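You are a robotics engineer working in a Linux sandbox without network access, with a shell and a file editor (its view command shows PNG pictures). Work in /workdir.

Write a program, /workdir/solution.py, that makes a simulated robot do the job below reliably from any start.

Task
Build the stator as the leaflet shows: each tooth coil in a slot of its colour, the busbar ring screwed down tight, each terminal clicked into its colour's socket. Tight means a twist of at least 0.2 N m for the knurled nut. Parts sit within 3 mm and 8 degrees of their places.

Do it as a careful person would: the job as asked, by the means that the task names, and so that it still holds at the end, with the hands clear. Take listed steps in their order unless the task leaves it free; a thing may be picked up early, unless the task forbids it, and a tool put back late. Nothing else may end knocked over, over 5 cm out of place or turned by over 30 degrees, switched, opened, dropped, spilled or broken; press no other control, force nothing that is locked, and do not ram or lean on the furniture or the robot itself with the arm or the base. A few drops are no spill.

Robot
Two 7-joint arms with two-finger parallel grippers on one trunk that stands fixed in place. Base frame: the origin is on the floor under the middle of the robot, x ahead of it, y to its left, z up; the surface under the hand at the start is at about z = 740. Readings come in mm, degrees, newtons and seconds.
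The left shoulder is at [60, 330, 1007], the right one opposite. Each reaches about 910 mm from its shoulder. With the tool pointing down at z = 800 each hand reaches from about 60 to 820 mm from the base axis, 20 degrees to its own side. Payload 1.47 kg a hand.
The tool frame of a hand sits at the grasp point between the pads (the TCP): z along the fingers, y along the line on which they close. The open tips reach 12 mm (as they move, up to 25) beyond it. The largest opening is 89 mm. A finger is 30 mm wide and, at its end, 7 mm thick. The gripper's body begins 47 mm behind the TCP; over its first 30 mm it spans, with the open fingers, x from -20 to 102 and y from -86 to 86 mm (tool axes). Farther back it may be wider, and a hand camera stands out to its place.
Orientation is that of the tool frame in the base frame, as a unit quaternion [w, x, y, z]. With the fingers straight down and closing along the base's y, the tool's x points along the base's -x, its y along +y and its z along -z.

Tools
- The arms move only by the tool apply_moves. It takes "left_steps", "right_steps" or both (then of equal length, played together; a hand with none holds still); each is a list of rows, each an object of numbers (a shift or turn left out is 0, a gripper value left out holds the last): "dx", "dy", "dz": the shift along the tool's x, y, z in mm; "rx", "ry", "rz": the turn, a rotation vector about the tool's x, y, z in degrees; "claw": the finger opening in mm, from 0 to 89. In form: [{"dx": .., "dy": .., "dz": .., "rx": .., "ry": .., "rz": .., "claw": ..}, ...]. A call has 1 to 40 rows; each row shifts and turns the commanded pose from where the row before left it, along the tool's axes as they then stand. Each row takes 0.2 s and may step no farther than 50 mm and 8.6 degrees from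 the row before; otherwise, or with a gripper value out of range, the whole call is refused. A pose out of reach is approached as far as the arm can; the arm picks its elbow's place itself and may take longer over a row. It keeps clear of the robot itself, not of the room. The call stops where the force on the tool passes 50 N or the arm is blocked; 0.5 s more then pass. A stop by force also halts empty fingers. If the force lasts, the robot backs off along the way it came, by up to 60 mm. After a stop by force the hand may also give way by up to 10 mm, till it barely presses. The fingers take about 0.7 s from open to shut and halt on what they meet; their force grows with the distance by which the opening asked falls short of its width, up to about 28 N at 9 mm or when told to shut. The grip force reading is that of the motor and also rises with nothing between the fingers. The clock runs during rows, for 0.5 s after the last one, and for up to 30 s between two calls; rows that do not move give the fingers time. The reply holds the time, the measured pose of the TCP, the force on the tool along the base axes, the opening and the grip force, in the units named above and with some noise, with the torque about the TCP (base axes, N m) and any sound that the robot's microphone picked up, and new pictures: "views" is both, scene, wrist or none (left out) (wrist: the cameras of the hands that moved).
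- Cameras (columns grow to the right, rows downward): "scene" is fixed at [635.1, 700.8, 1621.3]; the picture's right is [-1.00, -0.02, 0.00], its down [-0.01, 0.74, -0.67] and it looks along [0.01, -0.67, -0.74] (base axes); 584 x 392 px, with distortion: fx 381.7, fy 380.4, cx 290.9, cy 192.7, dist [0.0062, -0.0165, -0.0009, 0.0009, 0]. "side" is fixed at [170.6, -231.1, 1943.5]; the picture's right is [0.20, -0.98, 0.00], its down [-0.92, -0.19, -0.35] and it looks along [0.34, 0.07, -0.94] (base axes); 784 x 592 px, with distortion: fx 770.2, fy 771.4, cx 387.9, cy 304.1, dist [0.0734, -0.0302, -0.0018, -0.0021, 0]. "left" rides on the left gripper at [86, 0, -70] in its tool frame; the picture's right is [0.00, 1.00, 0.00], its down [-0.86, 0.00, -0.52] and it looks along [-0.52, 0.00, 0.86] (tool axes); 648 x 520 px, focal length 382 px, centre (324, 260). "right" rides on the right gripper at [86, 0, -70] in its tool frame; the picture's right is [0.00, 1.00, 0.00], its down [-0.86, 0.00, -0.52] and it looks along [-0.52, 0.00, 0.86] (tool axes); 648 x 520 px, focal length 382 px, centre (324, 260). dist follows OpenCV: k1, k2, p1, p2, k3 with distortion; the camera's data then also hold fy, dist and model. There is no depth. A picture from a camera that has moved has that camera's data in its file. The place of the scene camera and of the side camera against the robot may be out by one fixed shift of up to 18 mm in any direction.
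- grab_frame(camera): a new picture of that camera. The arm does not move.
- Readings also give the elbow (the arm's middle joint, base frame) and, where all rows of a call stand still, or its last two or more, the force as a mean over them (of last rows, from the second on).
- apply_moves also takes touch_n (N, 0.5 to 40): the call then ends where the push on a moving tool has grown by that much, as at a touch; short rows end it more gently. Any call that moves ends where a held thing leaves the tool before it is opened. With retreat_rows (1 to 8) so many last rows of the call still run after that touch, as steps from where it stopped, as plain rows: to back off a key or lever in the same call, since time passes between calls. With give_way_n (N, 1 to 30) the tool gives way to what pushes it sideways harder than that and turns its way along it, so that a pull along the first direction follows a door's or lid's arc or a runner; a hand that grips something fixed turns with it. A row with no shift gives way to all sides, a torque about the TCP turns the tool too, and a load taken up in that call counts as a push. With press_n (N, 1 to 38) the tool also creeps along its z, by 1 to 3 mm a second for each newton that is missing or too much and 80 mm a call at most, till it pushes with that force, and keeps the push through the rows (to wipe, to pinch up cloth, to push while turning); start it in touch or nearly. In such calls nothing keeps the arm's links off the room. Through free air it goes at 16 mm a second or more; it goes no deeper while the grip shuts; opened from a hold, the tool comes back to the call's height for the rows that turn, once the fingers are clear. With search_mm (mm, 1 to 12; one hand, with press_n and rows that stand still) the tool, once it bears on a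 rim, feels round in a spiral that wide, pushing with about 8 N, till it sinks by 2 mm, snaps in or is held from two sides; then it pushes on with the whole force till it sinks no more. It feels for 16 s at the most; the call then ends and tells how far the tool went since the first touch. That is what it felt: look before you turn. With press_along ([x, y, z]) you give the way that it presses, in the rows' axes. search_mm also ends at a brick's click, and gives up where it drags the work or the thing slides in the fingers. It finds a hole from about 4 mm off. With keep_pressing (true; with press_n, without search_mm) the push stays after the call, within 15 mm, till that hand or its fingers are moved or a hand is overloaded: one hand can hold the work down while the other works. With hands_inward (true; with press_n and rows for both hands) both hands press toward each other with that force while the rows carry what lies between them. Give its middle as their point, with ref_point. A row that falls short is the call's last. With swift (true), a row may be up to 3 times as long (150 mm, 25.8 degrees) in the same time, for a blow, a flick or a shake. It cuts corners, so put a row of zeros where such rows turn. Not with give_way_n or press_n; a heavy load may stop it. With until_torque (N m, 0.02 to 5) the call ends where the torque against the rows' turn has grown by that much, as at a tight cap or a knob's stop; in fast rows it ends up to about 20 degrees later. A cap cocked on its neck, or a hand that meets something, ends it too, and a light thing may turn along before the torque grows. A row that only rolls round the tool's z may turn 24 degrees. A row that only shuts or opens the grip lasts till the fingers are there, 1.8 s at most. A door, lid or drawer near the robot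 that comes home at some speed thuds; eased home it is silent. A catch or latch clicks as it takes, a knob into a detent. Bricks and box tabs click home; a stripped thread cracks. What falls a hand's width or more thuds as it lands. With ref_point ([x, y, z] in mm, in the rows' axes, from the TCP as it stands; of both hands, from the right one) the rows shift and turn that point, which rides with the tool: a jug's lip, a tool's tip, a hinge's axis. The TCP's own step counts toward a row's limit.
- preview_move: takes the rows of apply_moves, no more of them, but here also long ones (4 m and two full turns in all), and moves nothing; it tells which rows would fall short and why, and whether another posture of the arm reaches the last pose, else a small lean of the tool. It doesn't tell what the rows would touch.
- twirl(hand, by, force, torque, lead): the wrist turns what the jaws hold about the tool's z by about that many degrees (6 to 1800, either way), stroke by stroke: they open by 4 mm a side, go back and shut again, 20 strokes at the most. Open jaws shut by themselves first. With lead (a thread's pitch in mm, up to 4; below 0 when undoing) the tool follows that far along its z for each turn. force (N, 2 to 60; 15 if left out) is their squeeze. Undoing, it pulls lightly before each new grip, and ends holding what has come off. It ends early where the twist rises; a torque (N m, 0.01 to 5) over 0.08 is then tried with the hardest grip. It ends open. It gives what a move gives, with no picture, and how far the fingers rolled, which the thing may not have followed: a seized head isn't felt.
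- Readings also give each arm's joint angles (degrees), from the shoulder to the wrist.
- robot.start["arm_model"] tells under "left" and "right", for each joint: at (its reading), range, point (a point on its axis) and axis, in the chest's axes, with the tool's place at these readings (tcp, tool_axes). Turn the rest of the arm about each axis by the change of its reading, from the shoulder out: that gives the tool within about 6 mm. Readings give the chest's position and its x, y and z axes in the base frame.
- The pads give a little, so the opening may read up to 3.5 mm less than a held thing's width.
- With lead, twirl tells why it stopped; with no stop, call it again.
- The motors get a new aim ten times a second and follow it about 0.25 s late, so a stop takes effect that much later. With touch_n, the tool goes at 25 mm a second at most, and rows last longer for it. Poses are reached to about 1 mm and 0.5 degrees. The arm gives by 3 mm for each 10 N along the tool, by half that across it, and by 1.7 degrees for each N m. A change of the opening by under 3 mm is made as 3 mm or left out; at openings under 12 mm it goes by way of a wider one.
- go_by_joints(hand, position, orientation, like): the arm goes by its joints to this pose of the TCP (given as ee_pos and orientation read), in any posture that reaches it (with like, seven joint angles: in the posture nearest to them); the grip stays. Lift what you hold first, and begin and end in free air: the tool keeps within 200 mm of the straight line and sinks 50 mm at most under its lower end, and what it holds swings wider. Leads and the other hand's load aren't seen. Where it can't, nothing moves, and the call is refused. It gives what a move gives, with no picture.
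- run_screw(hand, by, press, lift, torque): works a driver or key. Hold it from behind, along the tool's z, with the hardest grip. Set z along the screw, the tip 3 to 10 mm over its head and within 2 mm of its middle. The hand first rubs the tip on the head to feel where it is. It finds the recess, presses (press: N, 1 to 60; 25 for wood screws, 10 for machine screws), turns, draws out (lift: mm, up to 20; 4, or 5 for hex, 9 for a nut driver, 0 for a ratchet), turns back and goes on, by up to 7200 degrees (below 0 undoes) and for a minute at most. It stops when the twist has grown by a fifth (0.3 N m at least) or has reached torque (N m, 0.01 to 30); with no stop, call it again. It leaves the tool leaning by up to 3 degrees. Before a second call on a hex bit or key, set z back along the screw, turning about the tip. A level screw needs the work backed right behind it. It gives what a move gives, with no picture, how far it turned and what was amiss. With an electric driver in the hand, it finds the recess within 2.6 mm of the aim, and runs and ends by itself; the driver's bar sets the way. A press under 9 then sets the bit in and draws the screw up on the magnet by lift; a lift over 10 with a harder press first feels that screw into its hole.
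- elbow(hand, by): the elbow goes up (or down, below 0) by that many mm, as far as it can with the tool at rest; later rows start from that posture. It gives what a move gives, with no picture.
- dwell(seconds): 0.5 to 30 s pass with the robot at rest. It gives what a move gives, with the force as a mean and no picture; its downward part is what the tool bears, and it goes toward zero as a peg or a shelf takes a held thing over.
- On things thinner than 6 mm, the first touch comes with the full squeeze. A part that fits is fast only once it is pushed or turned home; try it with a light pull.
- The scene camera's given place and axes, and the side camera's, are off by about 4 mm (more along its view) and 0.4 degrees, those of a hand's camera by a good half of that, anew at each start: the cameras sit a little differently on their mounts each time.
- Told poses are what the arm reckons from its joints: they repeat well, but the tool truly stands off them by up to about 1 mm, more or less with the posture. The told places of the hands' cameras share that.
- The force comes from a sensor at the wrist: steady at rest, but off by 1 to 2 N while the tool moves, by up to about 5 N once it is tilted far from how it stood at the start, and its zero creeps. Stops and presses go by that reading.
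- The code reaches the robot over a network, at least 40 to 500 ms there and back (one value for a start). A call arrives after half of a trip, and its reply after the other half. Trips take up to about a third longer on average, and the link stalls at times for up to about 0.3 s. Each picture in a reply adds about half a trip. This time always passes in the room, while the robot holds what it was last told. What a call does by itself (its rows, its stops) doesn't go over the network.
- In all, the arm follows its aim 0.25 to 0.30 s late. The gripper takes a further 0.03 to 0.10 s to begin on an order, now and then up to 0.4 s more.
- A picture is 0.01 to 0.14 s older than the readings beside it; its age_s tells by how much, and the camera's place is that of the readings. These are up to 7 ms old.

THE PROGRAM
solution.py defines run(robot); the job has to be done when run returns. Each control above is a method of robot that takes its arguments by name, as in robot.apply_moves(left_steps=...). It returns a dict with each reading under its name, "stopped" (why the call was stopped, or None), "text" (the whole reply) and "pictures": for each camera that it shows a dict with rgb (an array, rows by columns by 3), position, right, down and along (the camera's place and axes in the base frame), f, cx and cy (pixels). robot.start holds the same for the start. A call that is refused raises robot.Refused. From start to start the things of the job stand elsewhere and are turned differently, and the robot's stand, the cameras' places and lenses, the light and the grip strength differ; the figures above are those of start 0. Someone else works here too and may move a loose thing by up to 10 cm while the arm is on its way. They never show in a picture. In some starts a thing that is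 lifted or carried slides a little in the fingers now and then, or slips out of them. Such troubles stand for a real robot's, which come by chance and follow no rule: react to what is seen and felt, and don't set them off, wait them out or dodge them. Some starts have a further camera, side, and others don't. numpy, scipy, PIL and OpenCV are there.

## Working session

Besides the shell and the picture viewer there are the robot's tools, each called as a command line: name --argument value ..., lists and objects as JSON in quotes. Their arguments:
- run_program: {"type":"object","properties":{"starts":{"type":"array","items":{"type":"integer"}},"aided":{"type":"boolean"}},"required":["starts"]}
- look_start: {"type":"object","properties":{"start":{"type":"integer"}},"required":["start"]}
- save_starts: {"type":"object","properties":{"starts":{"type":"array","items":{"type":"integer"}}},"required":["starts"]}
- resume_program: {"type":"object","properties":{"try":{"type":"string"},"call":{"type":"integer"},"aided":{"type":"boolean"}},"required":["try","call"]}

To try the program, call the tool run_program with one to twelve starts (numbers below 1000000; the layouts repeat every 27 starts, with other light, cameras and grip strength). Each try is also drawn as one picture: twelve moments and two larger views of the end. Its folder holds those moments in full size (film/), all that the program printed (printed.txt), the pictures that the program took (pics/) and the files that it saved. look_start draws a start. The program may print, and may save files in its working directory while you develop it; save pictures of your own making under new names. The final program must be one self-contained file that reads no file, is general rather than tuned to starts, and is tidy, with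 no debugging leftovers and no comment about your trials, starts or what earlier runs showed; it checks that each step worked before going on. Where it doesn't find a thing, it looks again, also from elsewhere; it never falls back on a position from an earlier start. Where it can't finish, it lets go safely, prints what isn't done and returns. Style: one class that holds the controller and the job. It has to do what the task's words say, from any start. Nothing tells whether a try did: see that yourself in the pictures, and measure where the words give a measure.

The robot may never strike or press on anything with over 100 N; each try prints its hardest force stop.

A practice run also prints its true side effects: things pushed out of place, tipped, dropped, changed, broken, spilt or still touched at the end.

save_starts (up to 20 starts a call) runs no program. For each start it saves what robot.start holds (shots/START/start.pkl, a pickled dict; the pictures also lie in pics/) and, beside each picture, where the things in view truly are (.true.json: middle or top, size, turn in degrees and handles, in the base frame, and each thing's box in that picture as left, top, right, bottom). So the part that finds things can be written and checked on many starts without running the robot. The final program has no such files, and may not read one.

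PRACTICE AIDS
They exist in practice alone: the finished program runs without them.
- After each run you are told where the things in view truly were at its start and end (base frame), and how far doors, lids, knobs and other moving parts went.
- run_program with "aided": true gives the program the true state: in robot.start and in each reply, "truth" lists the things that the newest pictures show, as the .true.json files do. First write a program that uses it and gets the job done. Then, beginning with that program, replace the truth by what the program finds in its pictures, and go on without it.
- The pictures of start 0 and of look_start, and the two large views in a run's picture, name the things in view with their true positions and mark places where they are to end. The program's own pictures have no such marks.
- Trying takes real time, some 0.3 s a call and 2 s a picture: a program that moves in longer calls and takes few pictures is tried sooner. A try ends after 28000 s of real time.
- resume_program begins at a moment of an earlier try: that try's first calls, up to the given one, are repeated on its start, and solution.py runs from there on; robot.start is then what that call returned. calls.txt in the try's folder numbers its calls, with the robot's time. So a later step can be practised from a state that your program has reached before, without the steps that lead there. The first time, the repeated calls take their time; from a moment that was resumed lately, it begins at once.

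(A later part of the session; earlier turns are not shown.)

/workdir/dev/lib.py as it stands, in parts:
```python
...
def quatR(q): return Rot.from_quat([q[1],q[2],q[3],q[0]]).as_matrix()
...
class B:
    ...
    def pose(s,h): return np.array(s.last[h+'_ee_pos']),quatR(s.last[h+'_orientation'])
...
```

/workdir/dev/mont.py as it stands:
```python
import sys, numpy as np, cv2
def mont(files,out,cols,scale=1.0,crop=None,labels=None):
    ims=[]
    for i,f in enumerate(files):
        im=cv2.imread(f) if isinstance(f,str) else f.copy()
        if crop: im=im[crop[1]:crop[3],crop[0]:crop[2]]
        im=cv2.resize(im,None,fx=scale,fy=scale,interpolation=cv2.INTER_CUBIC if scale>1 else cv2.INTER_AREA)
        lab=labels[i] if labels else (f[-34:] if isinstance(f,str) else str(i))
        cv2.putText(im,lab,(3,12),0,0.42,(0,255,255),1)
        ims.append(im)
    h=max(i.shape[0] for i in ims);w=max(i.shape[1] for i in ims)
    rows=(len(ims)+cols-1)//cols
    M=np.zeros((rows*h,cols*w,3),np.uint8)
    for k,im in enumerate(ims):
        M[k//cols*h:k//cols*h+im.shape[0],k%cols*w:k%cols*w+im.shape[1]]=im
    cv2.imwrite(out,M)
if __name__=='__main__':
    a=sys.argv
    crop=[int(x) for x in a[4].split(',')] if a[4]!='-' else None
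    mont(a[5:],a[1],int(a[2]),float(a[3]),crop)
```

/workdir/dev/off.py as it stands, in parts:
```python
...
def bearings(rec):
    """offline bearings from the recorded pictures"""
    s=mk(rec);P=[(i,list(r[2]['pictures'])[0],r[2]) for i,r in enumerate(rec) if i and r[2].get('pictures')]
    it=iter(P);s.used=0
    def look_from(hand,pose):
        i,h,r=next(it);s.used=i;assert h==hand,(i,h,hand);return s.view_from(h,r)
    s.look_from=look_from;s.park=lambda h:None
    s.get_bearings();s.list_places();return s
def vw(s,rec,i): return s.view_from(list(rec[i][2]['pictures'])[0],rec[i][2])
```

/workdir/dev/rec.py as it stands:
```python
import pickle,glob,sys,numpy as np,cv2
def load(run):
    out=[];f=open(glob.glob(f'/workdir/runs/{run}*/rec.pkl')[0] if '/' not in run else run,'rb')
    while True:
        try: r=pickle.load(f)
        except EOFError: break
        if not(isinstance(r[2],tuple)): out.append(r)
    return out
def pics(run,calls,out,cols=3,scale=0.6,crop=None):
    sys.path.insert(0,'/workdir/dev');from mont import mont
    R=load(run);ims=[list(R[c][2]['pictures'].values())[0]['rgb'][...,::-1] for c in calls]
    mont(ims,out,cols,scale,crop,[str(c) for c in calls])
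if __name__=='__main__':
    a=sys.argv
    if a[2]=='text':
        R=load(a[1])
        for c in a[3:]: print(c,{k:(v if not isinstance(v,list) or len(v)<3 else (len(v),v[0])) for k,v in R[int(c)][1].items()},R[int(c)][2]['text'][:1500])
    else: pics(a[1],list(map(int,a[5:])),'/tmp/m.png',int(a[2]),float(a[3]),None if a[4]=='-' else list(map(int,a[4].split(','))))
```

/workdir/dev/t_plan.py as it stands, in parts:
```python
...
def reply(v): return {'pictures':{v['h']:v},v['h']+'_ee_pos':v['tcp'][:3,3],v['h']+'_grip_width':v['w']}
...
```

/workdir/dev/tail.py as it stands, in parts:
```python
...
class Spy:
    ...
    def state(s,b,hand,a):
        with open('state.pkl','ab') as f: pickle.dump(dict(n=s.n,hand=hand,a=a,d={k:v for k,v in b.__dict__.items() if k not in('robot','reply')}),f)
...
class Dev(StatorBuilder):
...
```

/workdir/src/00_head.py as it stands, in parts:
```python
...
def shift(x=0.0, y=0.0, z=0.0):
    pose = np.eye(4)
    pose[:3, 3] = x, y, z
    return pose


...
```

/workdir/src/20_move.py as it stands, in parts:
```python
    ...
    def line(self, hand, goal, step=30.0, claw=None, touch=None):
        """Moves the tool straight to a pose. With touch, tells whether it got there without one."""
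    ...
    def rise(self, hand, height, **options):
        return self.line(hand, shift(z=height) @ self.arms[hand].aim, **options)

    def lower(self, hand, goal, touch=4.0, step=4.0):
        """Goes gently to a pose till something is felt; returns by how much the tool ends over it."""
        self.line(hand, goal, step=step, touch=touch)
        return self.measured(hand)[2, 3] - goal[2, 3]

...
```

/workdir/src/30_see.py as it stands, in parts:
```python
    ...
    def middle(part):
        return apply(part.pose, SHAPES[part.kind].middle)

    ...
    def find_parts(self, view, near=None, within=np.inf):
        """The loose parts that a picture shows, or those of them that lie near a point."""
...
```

```bash
cd /workdir && cat > /tmp/b.py <<'EOF'
import sys,re;sys.path.insert(0,'/workdir/dev')
from rec import *
from mont import mont
ims=[];lab=[]
for st,pat in ((1,'ring does'),(13,'ring does'),(5,'ring does'),(5,'nut does'),(3,'nut does'),(6,'chosen')):
    L=open(f'/workdir/runs/013_start{st}/log.txt').read().split('\n');i=[k for k,l in enumerate(L) if pat in l][0];c=int(L[i-1].split()[0])
    R=load(f'013_start{st}');ims.append(list(R[c][2]['pictures'].values())[0]['rgb'][...,::-1]);lab.append(f'{st} {c} {pat}')
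mont(ims,'/tmp/m.png',3,0.6,None,lab)
EOF
python3 /tmp/b.py
```

```text
Traceback (most recent call last):
  File "/tmp/b.py", line 7, in <module>
    R=load(f'013_start{st}');ims.append(list(R[c][2]['pictures'].values())[0]['rgb'][...,::-1]);lab.append(f'{st} {c} {pat}')
                                        ~~~~~~~~~~~~~~~~~~~~~~~~~~~~~~~~~~^^^
IndexError: list index out of range
```

View /tmp/m.png

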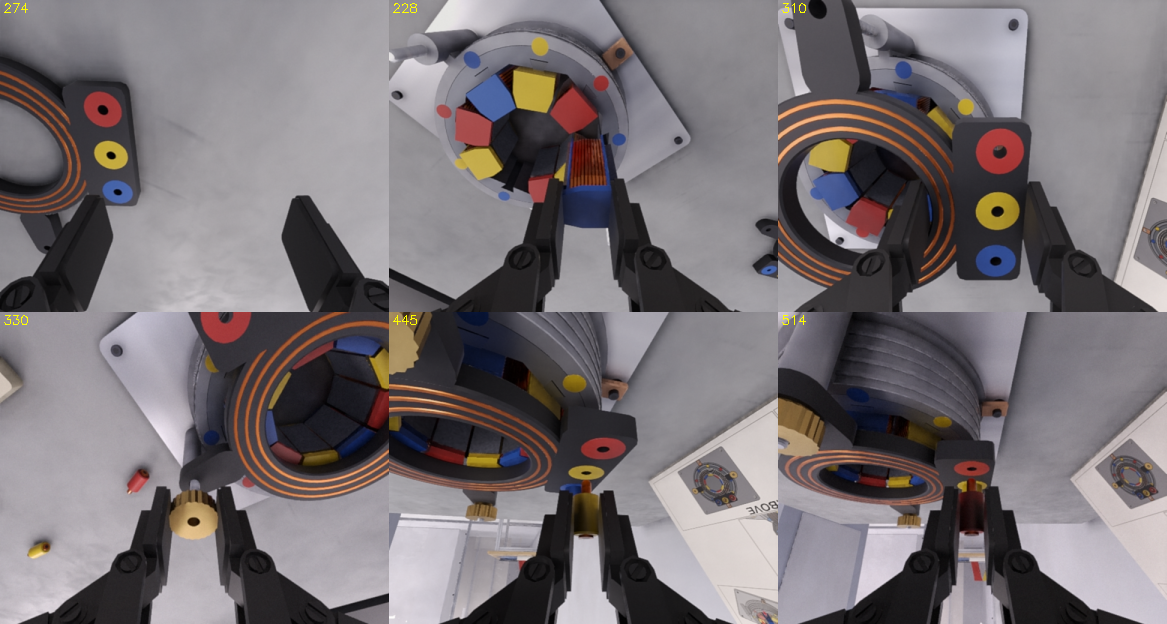

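```bash
cd /workdir && grep -B2 -m1 "ring does" runs/013_start1/log.txt | cut -c1-150; grep -c REFUSED runs/013*/log.txt; grep -h -m2 REFUSED runs/013*/log.txt | cut -c1-300; sed -i "s/c=int(L\[i-1\].split()\[0\])/c=int([l for l in L[:i] if 'snap' in l][-1].split()[0])/" /tmp/b.py; python3 /tmp/b.py
```

```text
260 t=402 R fill>pick>line n=3 p=[681.6, -417.8, 816.2] F=[0.5, 0.4, -0.5] w=88.8  
261 t=403 R fill>pick>snap n=1 p=[681.9, -417.7, 816.7] F=[0.8, 0.4, -0.2] w=88.8  
PRINT Trouble: the ring does not lie as it was last seen
runs/013_start1/log.txt:0
runs/013_start12/log.txt:0
runs/013_start13/log.txt:0
runs/013_start3/log.txt:2
runs/013_start5/log.txt:1
runs/013_start6/log.txt:0
REFUSED go_by_joints fill>fit_coil>hover_over>travel>swing it found no way there; nothing moved
REFUSED go_by_joints fill>pick>work_with>park>travel>swing it found no way there; nothing moved
REFUSED go_by_joints fill>fit_coil>hover_over>travel>swing it found no way there; nothing movedTraceback (most recent call last):
  File "/tmp/b.py", line 7, in <module>
    R=load(f'013_start{st}');ims.append(list(R[c][2]['pictures'].values())[0]['rgb'][...,::-1]);lab.append(f'{st} {c} {pat}')
                                        ~~~~~~~~~~~~~~~~~~~~~~~~~~~~~~~~~~^^^
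IndexError: list index out of range
```

```bash
cd /workdir && sed -i 's#{run}\*/rec.pkl#{run}/rec.pkl#' dev/rec.py && python3 /tmp/b.py && echo ok
```

```text
ok
```

View /tmp/m.png

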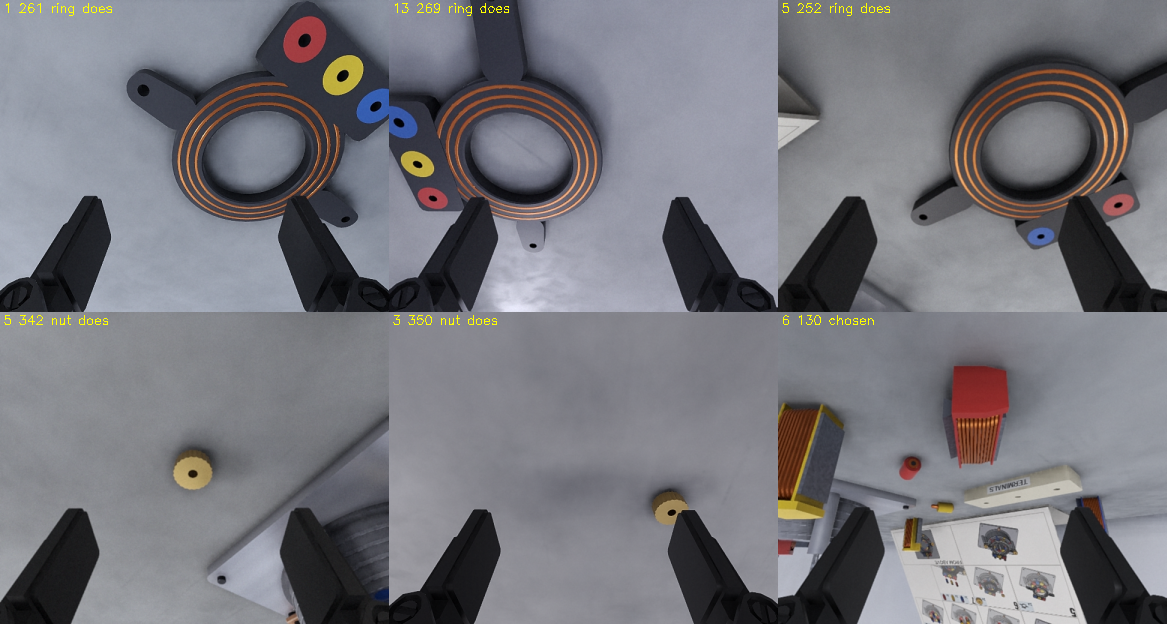

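```bash
cd /workdir && grep -n "fit_terminal" runs/013_start12/log.txt | head -24 | cut -d: -f2- | cut -c1-135 | sed 's/fill>fit_terminal>//'; grep -h push_down runs/013*/log.txt | cut -c1-150; python3 - <<'EOF'
import sys;sys.path.insert(0,'/workdir/dev')
from rec import *
R=load('013_start12');last=None
for i,r in enumerate(R):
    T=[(t['centre'],t['tilt']) for t in r[2].get('truth',[]) if t['name']=='blue terminal']
    if T and T!=last and i>350: print(i,T,end='; ');last=T
R=load('013_start5');print([(t['centre']) for t in R[342][2]['truth'] if 'nut' in t['name']],R[342][2]['left_ee_pos'])
EOF
```

```text
375 t=898 L hover_over>travel>swing n=0 p=[607.9, 286.3, 911.7] F=[0.5, 0.2, -0.7] w=14.9  
376 t=900 L hover_over>travel>swing n=0 p=[614.3, 216.0, 918.3] F=[0.9, 0.0, -1.5] w=14.9  
377 t=901 L hover_over>travel>swing n=0 p=[634.8, 129.5, 920.9] F=[-0.7, -0.3, -1.1] w=14.9  
378 t=902 L hover_over>travel>swing n=0 p=[641.5, 0.5, 906.2] F=[0.6, 0.7, -1.0] w=14.9  
379 t=903 L hover_over>line n=2 p=[641.3, -0.1, 875.7] F=[-0.1, -0.3, -0.6] w=14.9  
380 t=904 L hover_over>snap n=1 p=[640.8, -0.2, 875.1] F=[0.4, -0.2, -1.4] w=14.9  
381 t=905 L sink>line n=1 p=[640.8, -0.2, 875.2] F=[0.5, -0.1, -1.1] w=14.9  
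382 t=907 L sink>lower>line n=5 p=[641.6, 0.1, 861.6] F=[0.6, -0.5, -0.7] w=14.9  
383 t=909 L push_down n=10 p=[642.3, -0.4, 858.3] F=[-8.0, 3.7, 20.8] w=14.9  heard: snap
384 t=911 L let_go>set_claw n=1 p=[643.1, -0.7, 858.3] F=[0.5, 0.1, -0.9] w=22.7  
385 t=912 L rise>line n=2 p=[641.8, 0.3, 877.1] F=[0.5, 0.0, -0.4] w=22.7  
413 t=960 L hover_over>travel>swing n=0 p=[704.7, 97.8, 918.7] F=[0.3, -0.1, -0.9] w=14.9  
414 t=963 L hover_over>travel>swing n=0 p=[656.7, 69.8, 906.4] F=[0.8, -0.1, -1.0] w=14.9  
415 t=964 L hover_over>line n=2 p=[656.6, 69.9, 875.2] F=[0.5, -0.3, -0.7] w=14.9  
416 t=964 L hover_over>snap n=1 p=[657.2, 70.2, 874.9] F=[0.4, -0.4, -0.7] w=14.9  
417 t=966 L sink>line n=1 p=[657.2, 70.2, 874.9] F=[0.4, -0.4, -0.7] w=14.9  
418 t=967 L sink>lower>line n=5 p=[657.1, 69.4, 861.8] F=[1.4, -0.6, -1.0] w=14.9  
419 t=970 L push_down n=10 p=[657.9, 68.8, 859.3] F=[-8.7, 4.8, 21.1] w=14.9  heard: snap
420 t=971 L let_go>set_claw n=1 p=[658.9, 68.6, 859.1] F=[0.3, 0.1, -1.1] w=22.7  
421 t=972 L rise>line n=2 p=[656.8, 69.3, 877.9] F=[0.3, -0.3, -1.0] w=22.7  
434 t=992 L hover_over>travel>swing n=0 p=[652.9, 191.0, 910.8] F=[0.4, 0.0, -0.8] w=14.9  
435 t=994 L hover_over>travel>swing n=0 p=[658.6, 157.6, 910.9] F=[0.6, -0.4, -1.2] w=14.9  
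436 t=996 L hover_over>travel>swing n=0 p=[658.1, 127.7, 917.6] F=[0.3, 0.2, -0.9] w=14.9  
437 t=998 L hover_over>travel>swing n=0 p=[651.6, 102.2, 905.6] F=[0.2, -0.4, -0.8] w=14.9  
383 t=909 L fill>fit_terminal>push_down n=10 p=[642.3, -0.4, 858.3] F=[-8.0, 3.7, 20.8] w=14.9  heard: snap
419 t=970 L fill>fit_terminal>push_down n=10 p=[657.9, 68.8, 859.3] F=[-8.7, 4.8, 21.1] w=14.9  heard: snap
454 t=1082 L fill>fit_terminal>push_down n=10 p=[641.3, 50.9, 858.5] F=[-9.2, 3.4, 20.8] w=14.8  heard: snap
490 t=1137 R fill>fit_terminal>push_down n=10 p=[633.4, 111.6, 857.5] F=[-9.0, -6.3, 21.0] w=14.8  heard: snap
530 t=1198 L fill>fit_terminal>push_down n=10 p=[652.3, 153.0, 858.3] F=[-8.1, 3.5, 20.0] w=14.8  heard: snap
433 t=1162 R fill>fit_terminal>push_down n=10 p=[652.6, -152.3, 855.1] F=[-7.9, -5.1, 20.4] w=14.7  heard: snap
468 t=1228 R fill>fit_terminal>push_down n=10 p=[647.2, -79.5, 857.6] F=[-6.4, -3.5, 20.0] w=14.7  heard: snap
491 t=1270 L fill>fit_terminal>push_down n=10 p=[652.8, -47.7, 858.8] F=[-9.8, 5.6, 20.7] w=14.7  heard: snap
351 [([691.0, 426.0, 747.0], 90)]; 356 [([691.0, 426.0, 748.0], 89)]; 357 [([691.0, 426.0, 758.0], 89)]; 358 [([691.0, 426.0, 874.0], 89)]; 359 [([615.0, 349.0, 874.0], 90)]; 360 [([615.0, 349.0, 770.0], 89)]; 361 [([615.0, 349.0, 748.0], 89)]; 362 [([612.0, 349.0, 748.0], 90)]; 372 [([612.0, 349.0, 748.0], 89)]; 373 [([612.0, 349.0, 757.0], 89)]; 374 [([612.0, 349.0, 873.0], 89)]; 375 [([599.0, 273.0, 885.0], 70)]; 376 [([605.0, 217.0, 889.0], 47)]; 377 [([633.0, 143.0, 892.0], 23)]; 378 [([652.0, 19.0, 883.0], 1)]; 379 [([652.0, 18.0, 852.0], 2)]; 380 [([652.0, 18.0, 851.0], 2)]; 381 [([652.0, 18.0, 852.0], 2)]; 382 [([652.0, 18.0, 838.0], 2)]; 383 [([653.0, 18.0, 835.0], 0)]; 387 [([653.0, 18.0, 837.0], 0)]; [[580.0, -10.0,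 835.0], [569.0, 99.0, 747.0]] [379.9, 560.3, 1087.3]
```

```bash
cd /workdir && grep -A5 "^385 " runs/013_start12/log.txt | cut -c1-150; python3 dev/rec.py 013_start12 text 383 384 385 386 | grep -v "^right\|^chest\|joint\|elbow\|grip_"; grep -h -A3 push_down runs/013_start[35]/log.txt runs/012_start0/log.txt | cut -c1-110 | sed 's/fill>//' | head -30
```

```text
385 t=912 L fill>fit_terminal>rise>line n=2 p=[641.8, 0.3, 877.1] F=[0.5, 0.0, -0.4] w=22.7  
386 t=913 L fill>pick>travel>rise_clear>rise>line n=1 p=[642.0, 0.8, 879.1] F=[0.0, 0.3, -1.1] w=22.7  
387 t=915 L fill>pick>travel>swing n=0 p=[684.0, 47.0, 891.4] F=[0.5, 0.0, -1.0] w=22.7  heard: pop
388 t=917 L fill>pick>travel>swing n=0 p=[744.8, 106.4, 895.4] F=[0.4, -0.2, -1.2] w=22.7  
389 t=919 L fill>pick>line n=3 p=[745.2, 106.5, 820.4] F=[0.7, -0.1, -1.0] w=88.8  
390 t=921 L fill>pick>snap n=1 p=[745.4, 106.5, 819.4] F=[0.7, 0.1, -1.0] w=88.8  
383 {'left_steps': (10, {'dz': 0.0}), 'press_n': 21.0, 'press_along': (3, 0.5735764363510462)} time: 909.3
left_ee_pos: [642.3, -0.4, 858.3]
left_orientation: [0.268, -0.48, 0.822, 0.15]
left_force: [-8.0, 3.7, 20.8]
left_mean force: [-6.24, 2.78, 16.51]
left_torque: [0.45, -0.07, 0.18]
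heard: snap
384 {'left_steps': [{'claw': 22.9}]} time: 910.8
left_ee_pos: [643.1, -0.7, 858.3]
left_orientation: [0.268, -0.48, 0.822, 0.15]
left_force: [0.5, 0.1, -0.9]
left_mean force: [0.0, 0.08, -0.69]
left_torque: [0.03, 0.0, 0.03]
385 {'left_steps': [{'dx': -10.22618771541211, 'dy': -0.1868237758994331, 'dz': -14.200006397389863, 'rx': 0.0, 'ry': 0.0, 'rz': 0.0}, {'dx': -10.22618771541211, 'dy': -0.1868237758994331, 'dz': -14.200006397389863, 'rx': 0.0, 'ry': 0.0, 'rz': 0.0}]} time: 912.0
left_ee_pos: [641.8, 0.3, 877.1]
left_orientation: [0.264, -0.475, 0.826, 0.15]
left_force: [0.5, 0.0, -0.4]
left_torque: [0.02, 0.0, 0.03]
386 {'left_steps': [{'dx': -1.4486473842104028, 'dy': -0.02646555899390876, 'dz': -2.0115807274246595, 'rx': 0.0, 'ry': 0.0, 'rz': 0.0}]} time: 913.3
left_ee_pos: [642.0, 0.8, 879.1]
left_orientation: [0.26, -0.476, 0.827, 0.149]
left_force: [0.0, 0.3, -1.1]
left_torque: [0.04, -0.06, -0.02]
454 t=1082 L fit_terminal>push_down n=10 p=[641.3, 50.9, 858.5] F=[-9.2, 3.4, 20.8] w=14.8  heard: snap
455 t=1083 L fit_terminal>let_go>set_claw n=1 p=[642.0, 50.3, 858.6] F=[0.0, 0.3, 0.1] w=22.8  
456 t=1084 L fit_terminal>rise>line n=2 p=[641.2, 51.9, 878.1] F=[0.0, -0.1, -0.4] w=22.8  
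457 t=1086 L pick>travel>rise_clear>rise>line n=1 p=[641.6, 51.6, 880.3] F=[0.2, 0.1, -0.1] w=22.8  
--
490 t=1137 R fit_terminal>push_down n=10 p=[633.4, 111.6, 857.5] F=[-9.0, -6.3, 21.0] w=14.8  heard: snap
491 t=1138 R fit_terminal>let_go>set_claw n=1 p=[633.6, 111.3, 857.6] F=[0.6, -1.0, 0.1] w=22.3  
492 t=1140 R fit_terminal>rise>line n=2 p=[634.0, 111.1, 874.9] F=[0.2, -0.6, -0.4] w=22.3  
493 t=1141 R pick>work_with>park>travel>rise_clear>rise>line n=1 p=[633.7, 111.1, 877.7] F=[0.2, -0.5, -0
--
530 t=1198 L fit_terminal>push_down n=10 p=[652.3, 153.0, 858.3] F=[-8.1, 3.5, 20.0] w=14.8  heard: snap
531 t=1199 L fit_terminal>let_go>set_claw n=1 p=[653.2, 152.5, 857.9] F=[0.2, -0.1, -1.3] w=22.8  
532 t=1200 L fit_terminal>rise>line n=2 p=[651.7, 151.9, 878.7] F=[0.5, 0.0, -1.2] w=22.8  
533 t=1201 L park>travel>rise_clear>rise>line n=1 p=[652.4, 151.8, 880.9] F=[0.9, 0.1, -1.0] w=22.8  
--
433 t=1162 R fit_terminal>push_down n=10 p=[652.6, -152.3, 855.1] F=[-7.9, -5.1, 20.4] w=14.7  heard: sna
434 t=1165 R fit_terminal>let_go>set_claw n=1 p=[652.5, -152.6, 854.9] F=[0.1, 0.0, 0.0] w=22.8  
435 t=1166 R fit_terminal>rise>line n=2 p=[651.6, -150.8, 876.1] F=[0.3, 0.2, -0.2] w=22.8  
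436 t=1168 R pick>travel>rise_clear>rise>line n=1 p=[650.7, -150.7, 882.0] F=[0.1, 0.1, -0.3] w=22.8  
--
468 t=1228 R fit_terminal>push_down n=10 p=[647.2, -79.5, 857.6] F=[-6.4, -3.5, 20.0] w=14.7  heard: snap
469 t=1230 R fit_terminal>let_go>set_claw n=1 p=[647.9, -78.9, 857.9] F=[0.1, 0.3, -0.3] w=22.5  
470 t=1232 R fit_terminal>rise>line n=2 p=[646.2, -80.0, 877.0] F=[-0.1, 0.1, -0.7] w=22.5  
471 t=1233 R pick>work_with>park>travel>rise_clear>rise>line n=1 p=[646.6, -80.1, 880.7] F=[0.0, 0.2, -0.
--
491 t=1270 L fit_terminal>push_down n=10 p=[652.8, -47.7, 858.8] F=[-9.8, 5.6, 20.7] w=14.7  heard: snap
492 t=1272 L fit_terminal>let_go>set_claw n=1 p=[653.5, -47.7, 857.9] F=[-1.5, 0.2, 0.1] w=22.5  
493 t=1274 L fit_terminal>rise>line n=2 p=[651.8, -48.1, 877.2] F=[-1.7, -0.2, 0.4] w=22.5  
494 t=1275 L park>travel>rise_clear>rise>line n=1 p=[652.1, -48.0, 878.4] F=[-1.7, 0.4, 0.0] w=22.5  
--
```

```bash
cd /workdir && cat > solution.py <<'EOF'
import sys;sys.path.insert(0,'/workdir/dev')
from lib import *
def run(robot):
    R=quatR(robot.start['left_orientation']);up=R[2]
    def mv(tag,rows,**k):
        r=robot.apply_moves(left_steps=rows,**k);print(tag,r['left_ee_pos'],r['left_force'],r['left_grip_width'],r['stopped'],[l for l in r['text'].split('\n') if not l.startswith(('left','right','time'))])
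    U=lambda d:dict(zip(('dx','dy','dz'),map(float,up*d)))
    print(robot.start['left_ee_pos'])
    mv('press',[{'dz':0.}]*10,press_n=21.,press_along=[float(-v) for v in up])
    mv('zero',[{'dz':0.}]*3)
    mv('zero',[{'dz':0.}]*3)
    mv('open',[{'claw':23.}])
    mv('zero',[{'dz':0.}]*3)
    for d in (2,2,4,8,8): mv(f'up{d}',[U(d)])
    mv('up2x10',[U(10)]*2)
EOF
```

```text
(no output)
```

resume_program --try "013_start12" --call 382

```text
start 12: the program ran to its end; ended at 920 s after 11 calls; force stops 0; side effects: none; picture: runs/014_start12/film.png
truly, at the start (base frame, mm): red tooth coil middle [554.0, 211.0, 771.0], turned 90.0 degrees; yellow tooth coil middle [483.0, -173.0, 771.0], turned -177.0 degrees; blue tooth coil middle [561.0, 281.0, 771.0], turned 138.0 degrees; red tooth coil middle [490.0, -264.0, 771.0], turned -55.0 degrees; yellow tooth coil middle [683.0, 504.0, 771.0], turned -68.0 degrees; blue tooth coil middle [714.0, 200.0, 771.0], turned -44.0 degrees; red tooth coil middle [602.0, 383.0, 771.0], turned -146.0 degrees; yellow tooth coil middle [513.0, 502.0, 771.0], turned -42.0 degrees; blue tooth coil middle [490.0, -116.0, 771.0], turned 135.0 degrees; busbar ring middle [691.0, -127.0, 746.0], turned 85.0 degrees; knurled nut middle [377.0, 157.0, 747.0], turned -103.0 degrees; knurled nut middle [786.0, 162.0, 747.0], turned 143.0 degrees; red terminal middle [634.0, 205.0, 747.0], turned -117.0 degrees; yellow terminal middle [749.0, 103.0, 747.0], turned -142.0 degrees; blue terminal middle [691.0, 426.0, 747.0], turned -144.0 degrees; terminal holder middle [715.0, 310.0, 747.0], turned -90.0 degrees
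truly, at the end (base frame, mm): red tooth coil middle [557.0, 90.0, 785.0], turned 121.0 degrees; yellow tooth coil middle [537.0, 66.0, 785.0], turned 160.0 degrees; blue tooth coil middle [588.0, 96.0, 785.0], turned 79.0 degrees; red tooth coil middle [627.0, 50.0, 785.0], turned 0.0 degrees; yellow tooth coil middle [588.0, 4.0, 785.0], turned -80.0 degrees; blue tooth coil middle [615.0, 20.0, 785.0], turned -39.0 degrees; red tooth coil middle [557.0, 10.0, 785.0], turned -121.0 degrees; yellow tooth coil middle [615.0, 80.0, 785.0], turned 41.0 degrees; blue tooth coil middle [537.0, 34.0, 785.0], turned -160.0 degrees; busbar ring middle [594.0, 45.0, 822.0], turned -90.0 degrees; knurled nut middle [580.0, -50.0, 835.0], turned -159.0 degrees; knurled nut middle [580.0, 140.0, 835.0], turned -105.0 degrees; red terminal middle [634.0, 205.0, 747.0], turned -117.0 degrees; yellow terminal middle [749.0, 103.0, 747.0], turned -142.0 degrees; blue terminal middle [653.0, 18.0, 835.0], turned -134.0 degrees; leaflet middle [919.0, 57.0, 873.0], turned -91.0 degrees
[641.6, 0.1, 861.4]
press [642.3, -0.4, 858.5] [-8.0, 3.7, 20.8] 14.9 None ['chest position: [-0.7, 0.0, 1006.9]', 'chest axes: [[1.0, 0.0, 0.0007], [0.0, 1.0, -0.0001], [-0.0007, 0.0001, 1.0]]', 'heard: snap']
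zero [642.3, -0.4, 858.5] [-7.9, 3.6, 20.6] 14.9 None ['chest position: [-0.7, 0.0, 1006.9]', 'chest axes: [[1.0, 0.0, 0.0007], [0.0, 1.0, -0.0001], [-0.0007, 0.0001, 1.0]]']
zero [642.3, -0.4, 858.5] [-8.0, 3.5, 20.5] 14.9 None ['chest position: [-0.7, 0.0, 1006.9]', 'chest axes: [[1.0, 0.0, 0.0007], [0.0, 1.0, -0.0001], [-0.0007, 0.0001, 1.0]]']
open [643.0, -0.9, 858.1] [0.2, 0.1, -0.8] 22.7 None ['chest position: [0.1, -0.0, 1007.0]', 'chest axes: [[1.0, 0.0, 0.0], [0.0, 1.0, 0.0], [0.0, 0.0, 1.0]]']
zero [643.0, -0.9, 858.2] [0.0, 0.0, -0.9] 22.7 None ['chest position: [0.1, -0.0, 1007.0]', 'chest axes: [[1.0, 0.0, 0.0], [0.0, 1.0, 0.0], [0.0, 0.0, 1.0]]']
up2 [643.4, -0.8, 858.0] [-1.1, 1.3, 16.0] 23.2 None ['chest position: [-0.2, -0.0, 1007.0]', 'chest axes: [[1.0, 0.0, 0.0004], [0.0, 1.0, 0.0], [-0.0004, 0.0, 1.0]]']
up2 [643.5, -0.9, 857.9] [-1.1, 1.2, 13.7] 23.2 None ['chest position: [-0.2, -0.0, 1007.0]', 'chest axes: [[1.0, 0.0, 0.0004], [0.0, 1.0, 0.0], [-0.0004, 0.0, 1.0]]']
up4 [643.4, -0.8, 857.9] [0.4, 0.3, 8.8] 22.7 None ['chest position: [-0.1, -0.0, 1007.0]', 'chest axes: [[1.0, 0.0, 0.0002], [0.0, 1.0, 0.0], [-0.0002, 0.0, 1.0]]']
up8 [641.3, 0.3, 858.1] [0.3, -0.4, -0.3] 22.7 None ['chest position: [0.1, -0.0, 1007.0]', 'chest axes: [[1.0, 0.0, 0.0], [0.0, 1.0, 0.0], [0.0, 0.0, 1.0]]']
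up8 [641.2, 0.5, 865.8] [0.1, 0.2, -1.1] 22.7 None ['chest position: [0.1, -0.0, 1007.0]', 'chest axes: [[1.0, 0.0, 0.0], [0.0, 1.0, 0.0], [0.0, 0.0, 1.0]]']
up2x10 [641.2, 0.4, 885.9] [0.7, 0.0, -0.5] 22.7 None ['chest position: [0.1, -0.0, 1007.0]', 'chest axes: [[1.0, 0.0, 0.0], [0.0, 1.0, 0.0], [0.0, 0.0, 1.0]]']
```

```bash
cd /workdir && grep "fit_nut" runs/013_start12/log.txt | cut -c1-120 | sed 's/fill>fit_nut>//' | grep "snap\|lower"; cat >> dev/tail.py <<'EOF'
def restore(robot,run,n):
    """a builder as it stood at the hover snap n of that run, on a resumed robot"""
    sys.path.insert(0,'/workdir/dev')
    f=open(f'/workdir/runs/{run}/state.pkl','rb')
    while (st:=pickle.load(f))['n']!=n: pass
    spy=Spy(robot);b=Dev.__new__(Dev);b.__dict__.update(st['d']);b.robot=spy;b.reply=robot.start
    globals()['dbg']=lambda *a: spy.log.write('DBG '+' '.join(map(str,a))+'\n')
    return b,st['hand'],st['a']
EOF
N=$(grep "fit_nut>hover_over>snap" runs/013_start12/log.txt | head -1 | cut -d' ' -f1); echo $N
cat src/*.py dev/tail.py > solution.py; cat >> solution.py <<EOF
def run(robot):
    b,h,(seat,)=restore(robot,'013_start12',$N)
    goal=seat@b.arms[h].load.grip
    for touch in (4,10,16):
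      out=[]
      for x,y in ((0,0),(-1,0),(-2,0),(-3,0),(1,0),(2,0),(-1,1.5),(-1,-1.5),(-1,3),(4,0)):
        b.line(h,shift(x,y,24)@goal)
        s=b.lower(h,shift(x,y,-4)@goal,touch=touch,step=2.5)-4
        T=[t for t in b.reply['truth'] if 'nut' in t['name'] and t['centre'][2]>800]
        out.append(f"{x},{y}: {828+s:.1f} {T[0]['centre'] if T else ''} t{T[0]['tilt'] if T else ''} {'S' if b.reply['stopped'] else ''}")
        b.rise(h,24-s)
      print(touch,' | '.join(out))
EOF
```

```text
269 t=438 R hover_over>snap n=1 p=[580.8, -50.0, 875.8] F=[-0.6, 0.0, -0.2] w=25.7  
271 t=441 R sink>lower>line n=5 p=[579.8, -49.5, 869.1] F=[-0.9, 0.0, 0.3] w=25.7 STOP stopped in row 5 (ri
274 t=444 R sink>lower>line n=4 p=[581.7, -49.0, 870.8] F=[-0.7, -0.2, 0.4] w=25.7 STOP stopped in row 3 (r
277 t=447 R sink>lower>line n=5 p=[580.8, -48.8, 870.2] F=[-0.7, -0.3, 0.4] w=25.7 STOP stopped in row 4 (r
280 t=450 R sink>lower>line n=5 p=[579.9, -48.6, 869.6] F=[-0.7, -0.5, 0.2] w=25.7 STOP stopped in row 3 (r
283 t=453 R sink>lower>line n=4 p=[579.9, -48.9, 869.3] F=[-0.9, -0.6, 0.1] w=25.7 STOP stopped in row 3 (r
286 t=456 R sink>lower>line n=4 p=[579.4, -49.8, 861.4] F=[-0.4, -0.1, -0.3] w=25.7  
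318 t=666 L hover_over>snap n=1 p=[583.8, 137.7, 880.2] F=[0.1, 0.6, -0.8] w=25.7  
320 t=669 L sink>lower>line n=5 p=[583.3, 138.1, 872.3] F=[-0.1, 0.2, -1.3] w=25.7 STOP stopped in row 5 (l
323 t=672 L sink>lower>line n=4 p=[584.1, 137.9, 872.8] F=[0.0, 0.5, -1.1] w=25.7 STOP stopped in row 3 (le
326 t=675 L sink>lower>line n=4 p=[584.4, 138.3, 872.6] F=[-0.2, 0.1, -0.9] w=25.7 STOP stopped in row 4 (l
329 t=678 L sink>lower>line n=4 p=[584.4, 138.4, 872.4] F=[-0.9, 0.5, -0.3] w=25.7 STOP stopped in row 4 (l
332 t=682 L sink>lower>line n=4 p=[583.7, 138.2, 864.5] F=[-0.4, 0.4, -0.8] w=25.7 STOP stopped in row 4 (l
269
```

resume_program --try "013_start12" --call 269 --aided true

```text
start 12: the program crashed; ended at 503 s after 49 calls; force stops 0; side effects: none; picture: runs/015_start12/film.png
truly, at the start (base frame, mm): red tooth coil middle [554.0, 211.0, 771.0], turned 90.0 degrees; yellow tooth coil middle [483.0, -173.0, 771.0], turned -177.0 degrees; blue tooth coil middle [561.0, 281.0, 771.0], turned 138.0 degrees; red tooth coil middle [490.0, -264.0, 771.0], turned -55.0 degrees; yellow tooth coil middle [683.0, 504.0, 771.0], turned -68.0 degrees; blue tooth coil middle [714.0, 200.0, 771.0], turned -44.0 degrees; red tooth coil middle [602.0, 383.0, 771.0], turned -146.0 degrees; yellow tooth coil middle [513.0, 502.0, 771.0], turned -42.0 degrees; blue tooth coil middle [490.0, -116.0, 771.0], turned 135.0 degrees; busbar ring middle [691.0, -127.0, 746.0], turned 85.0 degrees; knurled nut middle [377.0, 157.0, 747.0], turned -103.0 degrees; knurled nut middle [786.0, 162.0, 747.0], turned 143.0 degrees; red terminal middle [634.0, 205.0, 747.0], turned -117.0 degrees; yellow terminal middle [749.0, 103.0, 747.0], turned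 -142.0 degrees; blue terminal middle [691.0, 426.0, 747.0], turned -144.0 degrees; terminal holder middle [715.0, 310.0, 747.0], turned -90.0 degrees
truly, at the end (base frame, mm): red tooth coil middle [557.0, 90.0, 785.0], turned 121.0 degrees; yellow tooth coil middle [537.0, 66.0, 785.0], turned 160.0 degrees; blue tooth coil middle [588.0, 96.0, 785.0], turned 79.0 degrees; red tooth coil middle [627.0, 50.0, 785.0], turned 0.0 degrees; yellow tooth coil middle [588.0, 4.0, 785.0], turned -80.0 degrees; blue tooth coil middle [615.0, 20.0, 785.0], turned -39.0 degrees; red tooth coil middle [557.0, 10.0, 785.0], turned -121.0 degrees; yellow tooth coil middle [615.0, 80.0, 785.0], turned 41.0 degrees; blue tooth coil middle [537.0, 34.0, 785.0], turned -160.0 degrees; busbar ring middle [593.0, 46.0, 822.0], turned -90.0 degrees; knurled nut middle [580.0, -50.0, 841.0], turned -141.0 degrees; knurled nut middle [786.0, 162.0, 747.0], turned 143.0 degrees; red terminal middle [634.0, 205.0, 747.0], turned -117.0 degrees; yellow terminal middle [749.0, 103.0, 747.0], turned -142.0 degrees; blue terminal middle [691.0, 426.0, 747.0], turned -144.0 degrees; leaflet middle [919.0, 57.0, 873.0], turned -91.0 degrees
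4 0,0: 843.0 [581.0, -49.0, 849.0] t0 S | -1,0: 834.4 [580.0, -50.0, 841.0] t0 S | -2,0: 834.5 [580.0, -50.0, 841.0] t0 S | -3,0: 834.3 [580.0, -50.0, 841.0] t0 S | 1,0: 844.8 [583.0, -49.0, 851.0] t0 S | 2,0: 844.7 [584.0, -49.0, 851.0] t0 S | -1,1.5: 843.8 [581.0, -48.0, 850.0] t0 S | -1,-1.5: 834.5 [580.0, -50.0, 841.0] t0 S | -1,3: 844.8 [581.0, -46.0, 851.0] t0 S | 4,0: 844.7 [586.0, -49.0, 851.0] t0 S
Traceback (most recent call last):
  File "solution.py", line 1258, in run
    b.line(h,shift(x,y,24)@goal)
    ~~~~~~^^^^^^^^^^^^^^^^^^^^^^
  File "solution.py", line 320, in line
    self.check_load(hand)
    ~~~~~~~~~~~~~~~^^^^^^
  File "solution.py", line 295, in check_load
    raise RuntimeError(f"the {kind} slipped out of the fingers")
RuntimeError: the nut slipped out of the fingers
```

```bash
cd /workdir && cat > dev/slides.py <<'EOF'
import sys;sys.path.insert(0,'/workdir/dev')
from rec import *
from lib import quatR
for run in sys.argv[1:]:
    R=load(run);L={int(l.split()[0]):l.split()[3] for l in open(f'/workdir/runs/{run}/log.txt') if l[0].isdigit()}
    for i,r in enumerate(R):
        if i and L[i].endswith('pick>set_claw') and r[1][list(r[1])[0]][0]['claw']==0:
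            h=list(r[1])[0][:-6];p=np.array(r[2][h+'_ee_pos']);t0=r[2]['time']
            t=min(r[2]['truth'],key=lambda t:np.linalg.norm(t['centre']-p));name=t['name'];rel=quatR(r[2][h+'_orientation']).T@(t['centre']-p);d=0
            for j in range(i+1,len(R)):
                q=R[j][2];p2=np.array(q[h+'_ee_pos']);d+=np.linalg.norm(p2-p);p=p2
                if 'let_go' in L[j] or 'lower' in L[j]: break
                Rm=quatR(q[h+'_orientation']);T=[t for t in q['truth'] if t['name']==name]
                if not T: continue
                t=min(T,key=lambda t:np.linalg.norm(t['centre']-p));new=Rm.T@(t['centre']-p)
                if q[h+'_grip_width']<5: print(run,name,'DROP',j,L[j].split('>',1)[1],f"t={q['time']-t0:.1f} d={d:.0f}",t['centre'],t['tilt']);break
                if np.linalg.norm(new-rel)>2.4: print(run,name,'slide',j,L[j].split('>',1)[1],f"t={q['time']-t0:.1f} d={d:.0f}",(new-rel).round(1));rel=new
EOF
python3 dev/slides.py 012_start0 013_start{1,3,12,13,5,6}
cat > /tmp/a.py <<'EOF'
exec(open('/workdir/dev/off.py').read())
rec=load('013_start6');s=bearings(rec)
print([(t['centre'],t['yaw'],t['tilt']) for t in rec[130][2]['truth'] if 'red tooth' in t['name']])
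for i in range(108,160):
    if rec[i][2].get('pictures'):
        v=vw(s,rec,i);P=s.find_parts(v,np.array([572,212,750]),40)
        for p in P: print(i,p.kind,s.middle(p).round(1),p.pose[:3,2].round(2),p.pose[:3,0].round(2),round(p.score,2))
EOF
python3 /tmp/a.py
```

```text
012_start0 red tooth coil slide 94 pick>rise>line t=1.0 d=12 [-5.4 -1.5 10.9]
012_start0 red tooth coil DROP 95 pick>rise_clear>rise>line t=1.7 d=17 [775.0, 4.0, 771.0] 0
012_start0 yellow tooth coil slide 147 fit_coil>hover_over>line t=5.1 d=392 [0.7 0.5 3. ]
012_start0 blue tooth coil slide 226 fit_coil>hover_over>travel>swing t=4.5 d=376 [ 0.3 -0.4  2.5]
012_start0 red terminal DROP 477 pick>rise_clear>rise>line t=2.7 d=127 [578.0, 168.0, 757.0] 141
013_start3 red tooth coil slide 73 fit_coil>hover_over>travel>swing t=4.7 d=268 [-0.5  0.4  4.6]
013_start3 yellow tooth coil DROP 130 pick>rise_clear>rise>line t=2.5 d=106 [777.0, 503.0, 771.0] 0
013_start3 blue tooth coil slide 258 fit_coil>hover_over>line t=11.1 d=295 [0.9 1.1 2.8]
013_start12 red terminal slide 432 pick>rise>line t=1.0 d=10 [-5.9  0.   4.6]
013_start13 yellow tooth coil slide 120 fit_coil>hover_over>line t=4.5 d=356 [0.  0.2 2.6]
013_start13 yellow tooth coil slide 167 fit_coil>hover_over>travel>swing t=4.8 d=461 [-0.2 -1.   3. ]
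013_start13 blue tooth coil DROP 225 pick>rise_clear>rise>line t=2.5 d=127 [666.0, 321.0, 771.0] 0
013_start6 red tooth coil DROP 107 fit_coil>hover_over>travel>swing t=5.8 d=323 [569.0, 211.0, 758.0] 84
[([557.0, -60.0, 785.0], 120.0, 0), ([557.0, -140.0, 785.0], -120.0, 0), ([572.0, 212.0, 753.0], -130.0, 90)]
114 coil [574.1 212.8 752.7] [-0.77  0.64  0.  ] [-0.64 -0.77  0.  ] 0.64
120 ring [ 729.4 -454.4  745.7] [0. 0. 1.] [ 0.57 -0.82  0.  ] 0.75
126 ring [ 725.7 -453.9  745.7] [0. 0. 1.] [ 0.57 -0.82  0.  ] 0.69
130 coil [575.6 215.7 752.7] [-0.83  0.56  0.  ] [-0.56 -0.83  0.  ] 0.75
136 coil [573.6 212.7 752.7] [-0.77  0.63  0.  ] [-0.63 -0.77  0.  ] 0.78
143 ring [ 728.1 -454.5  745.7] [0. 0. 1.] [ 0.57 -0.82  0.  ] 0.74
149 ring [ 724.5 -453.   745.7] [0. 0. 1.] [ 0.57 -0.82  0.  ] 0.67
153 ring [1797.6 -575.2  773.7] [0. 0. 1.] [-0.66 -0.76  0.  ] 0.09
153 coil [576.2 215.2 752.7] [-0.83  0.56  0.  ] [-0.56 -0.83  0.  ] 0.75
158 coil [574.  212.4 752.7] [-0.77  0.63  0.  ] [-0.63 -0.77  0.  ] 0.7
```

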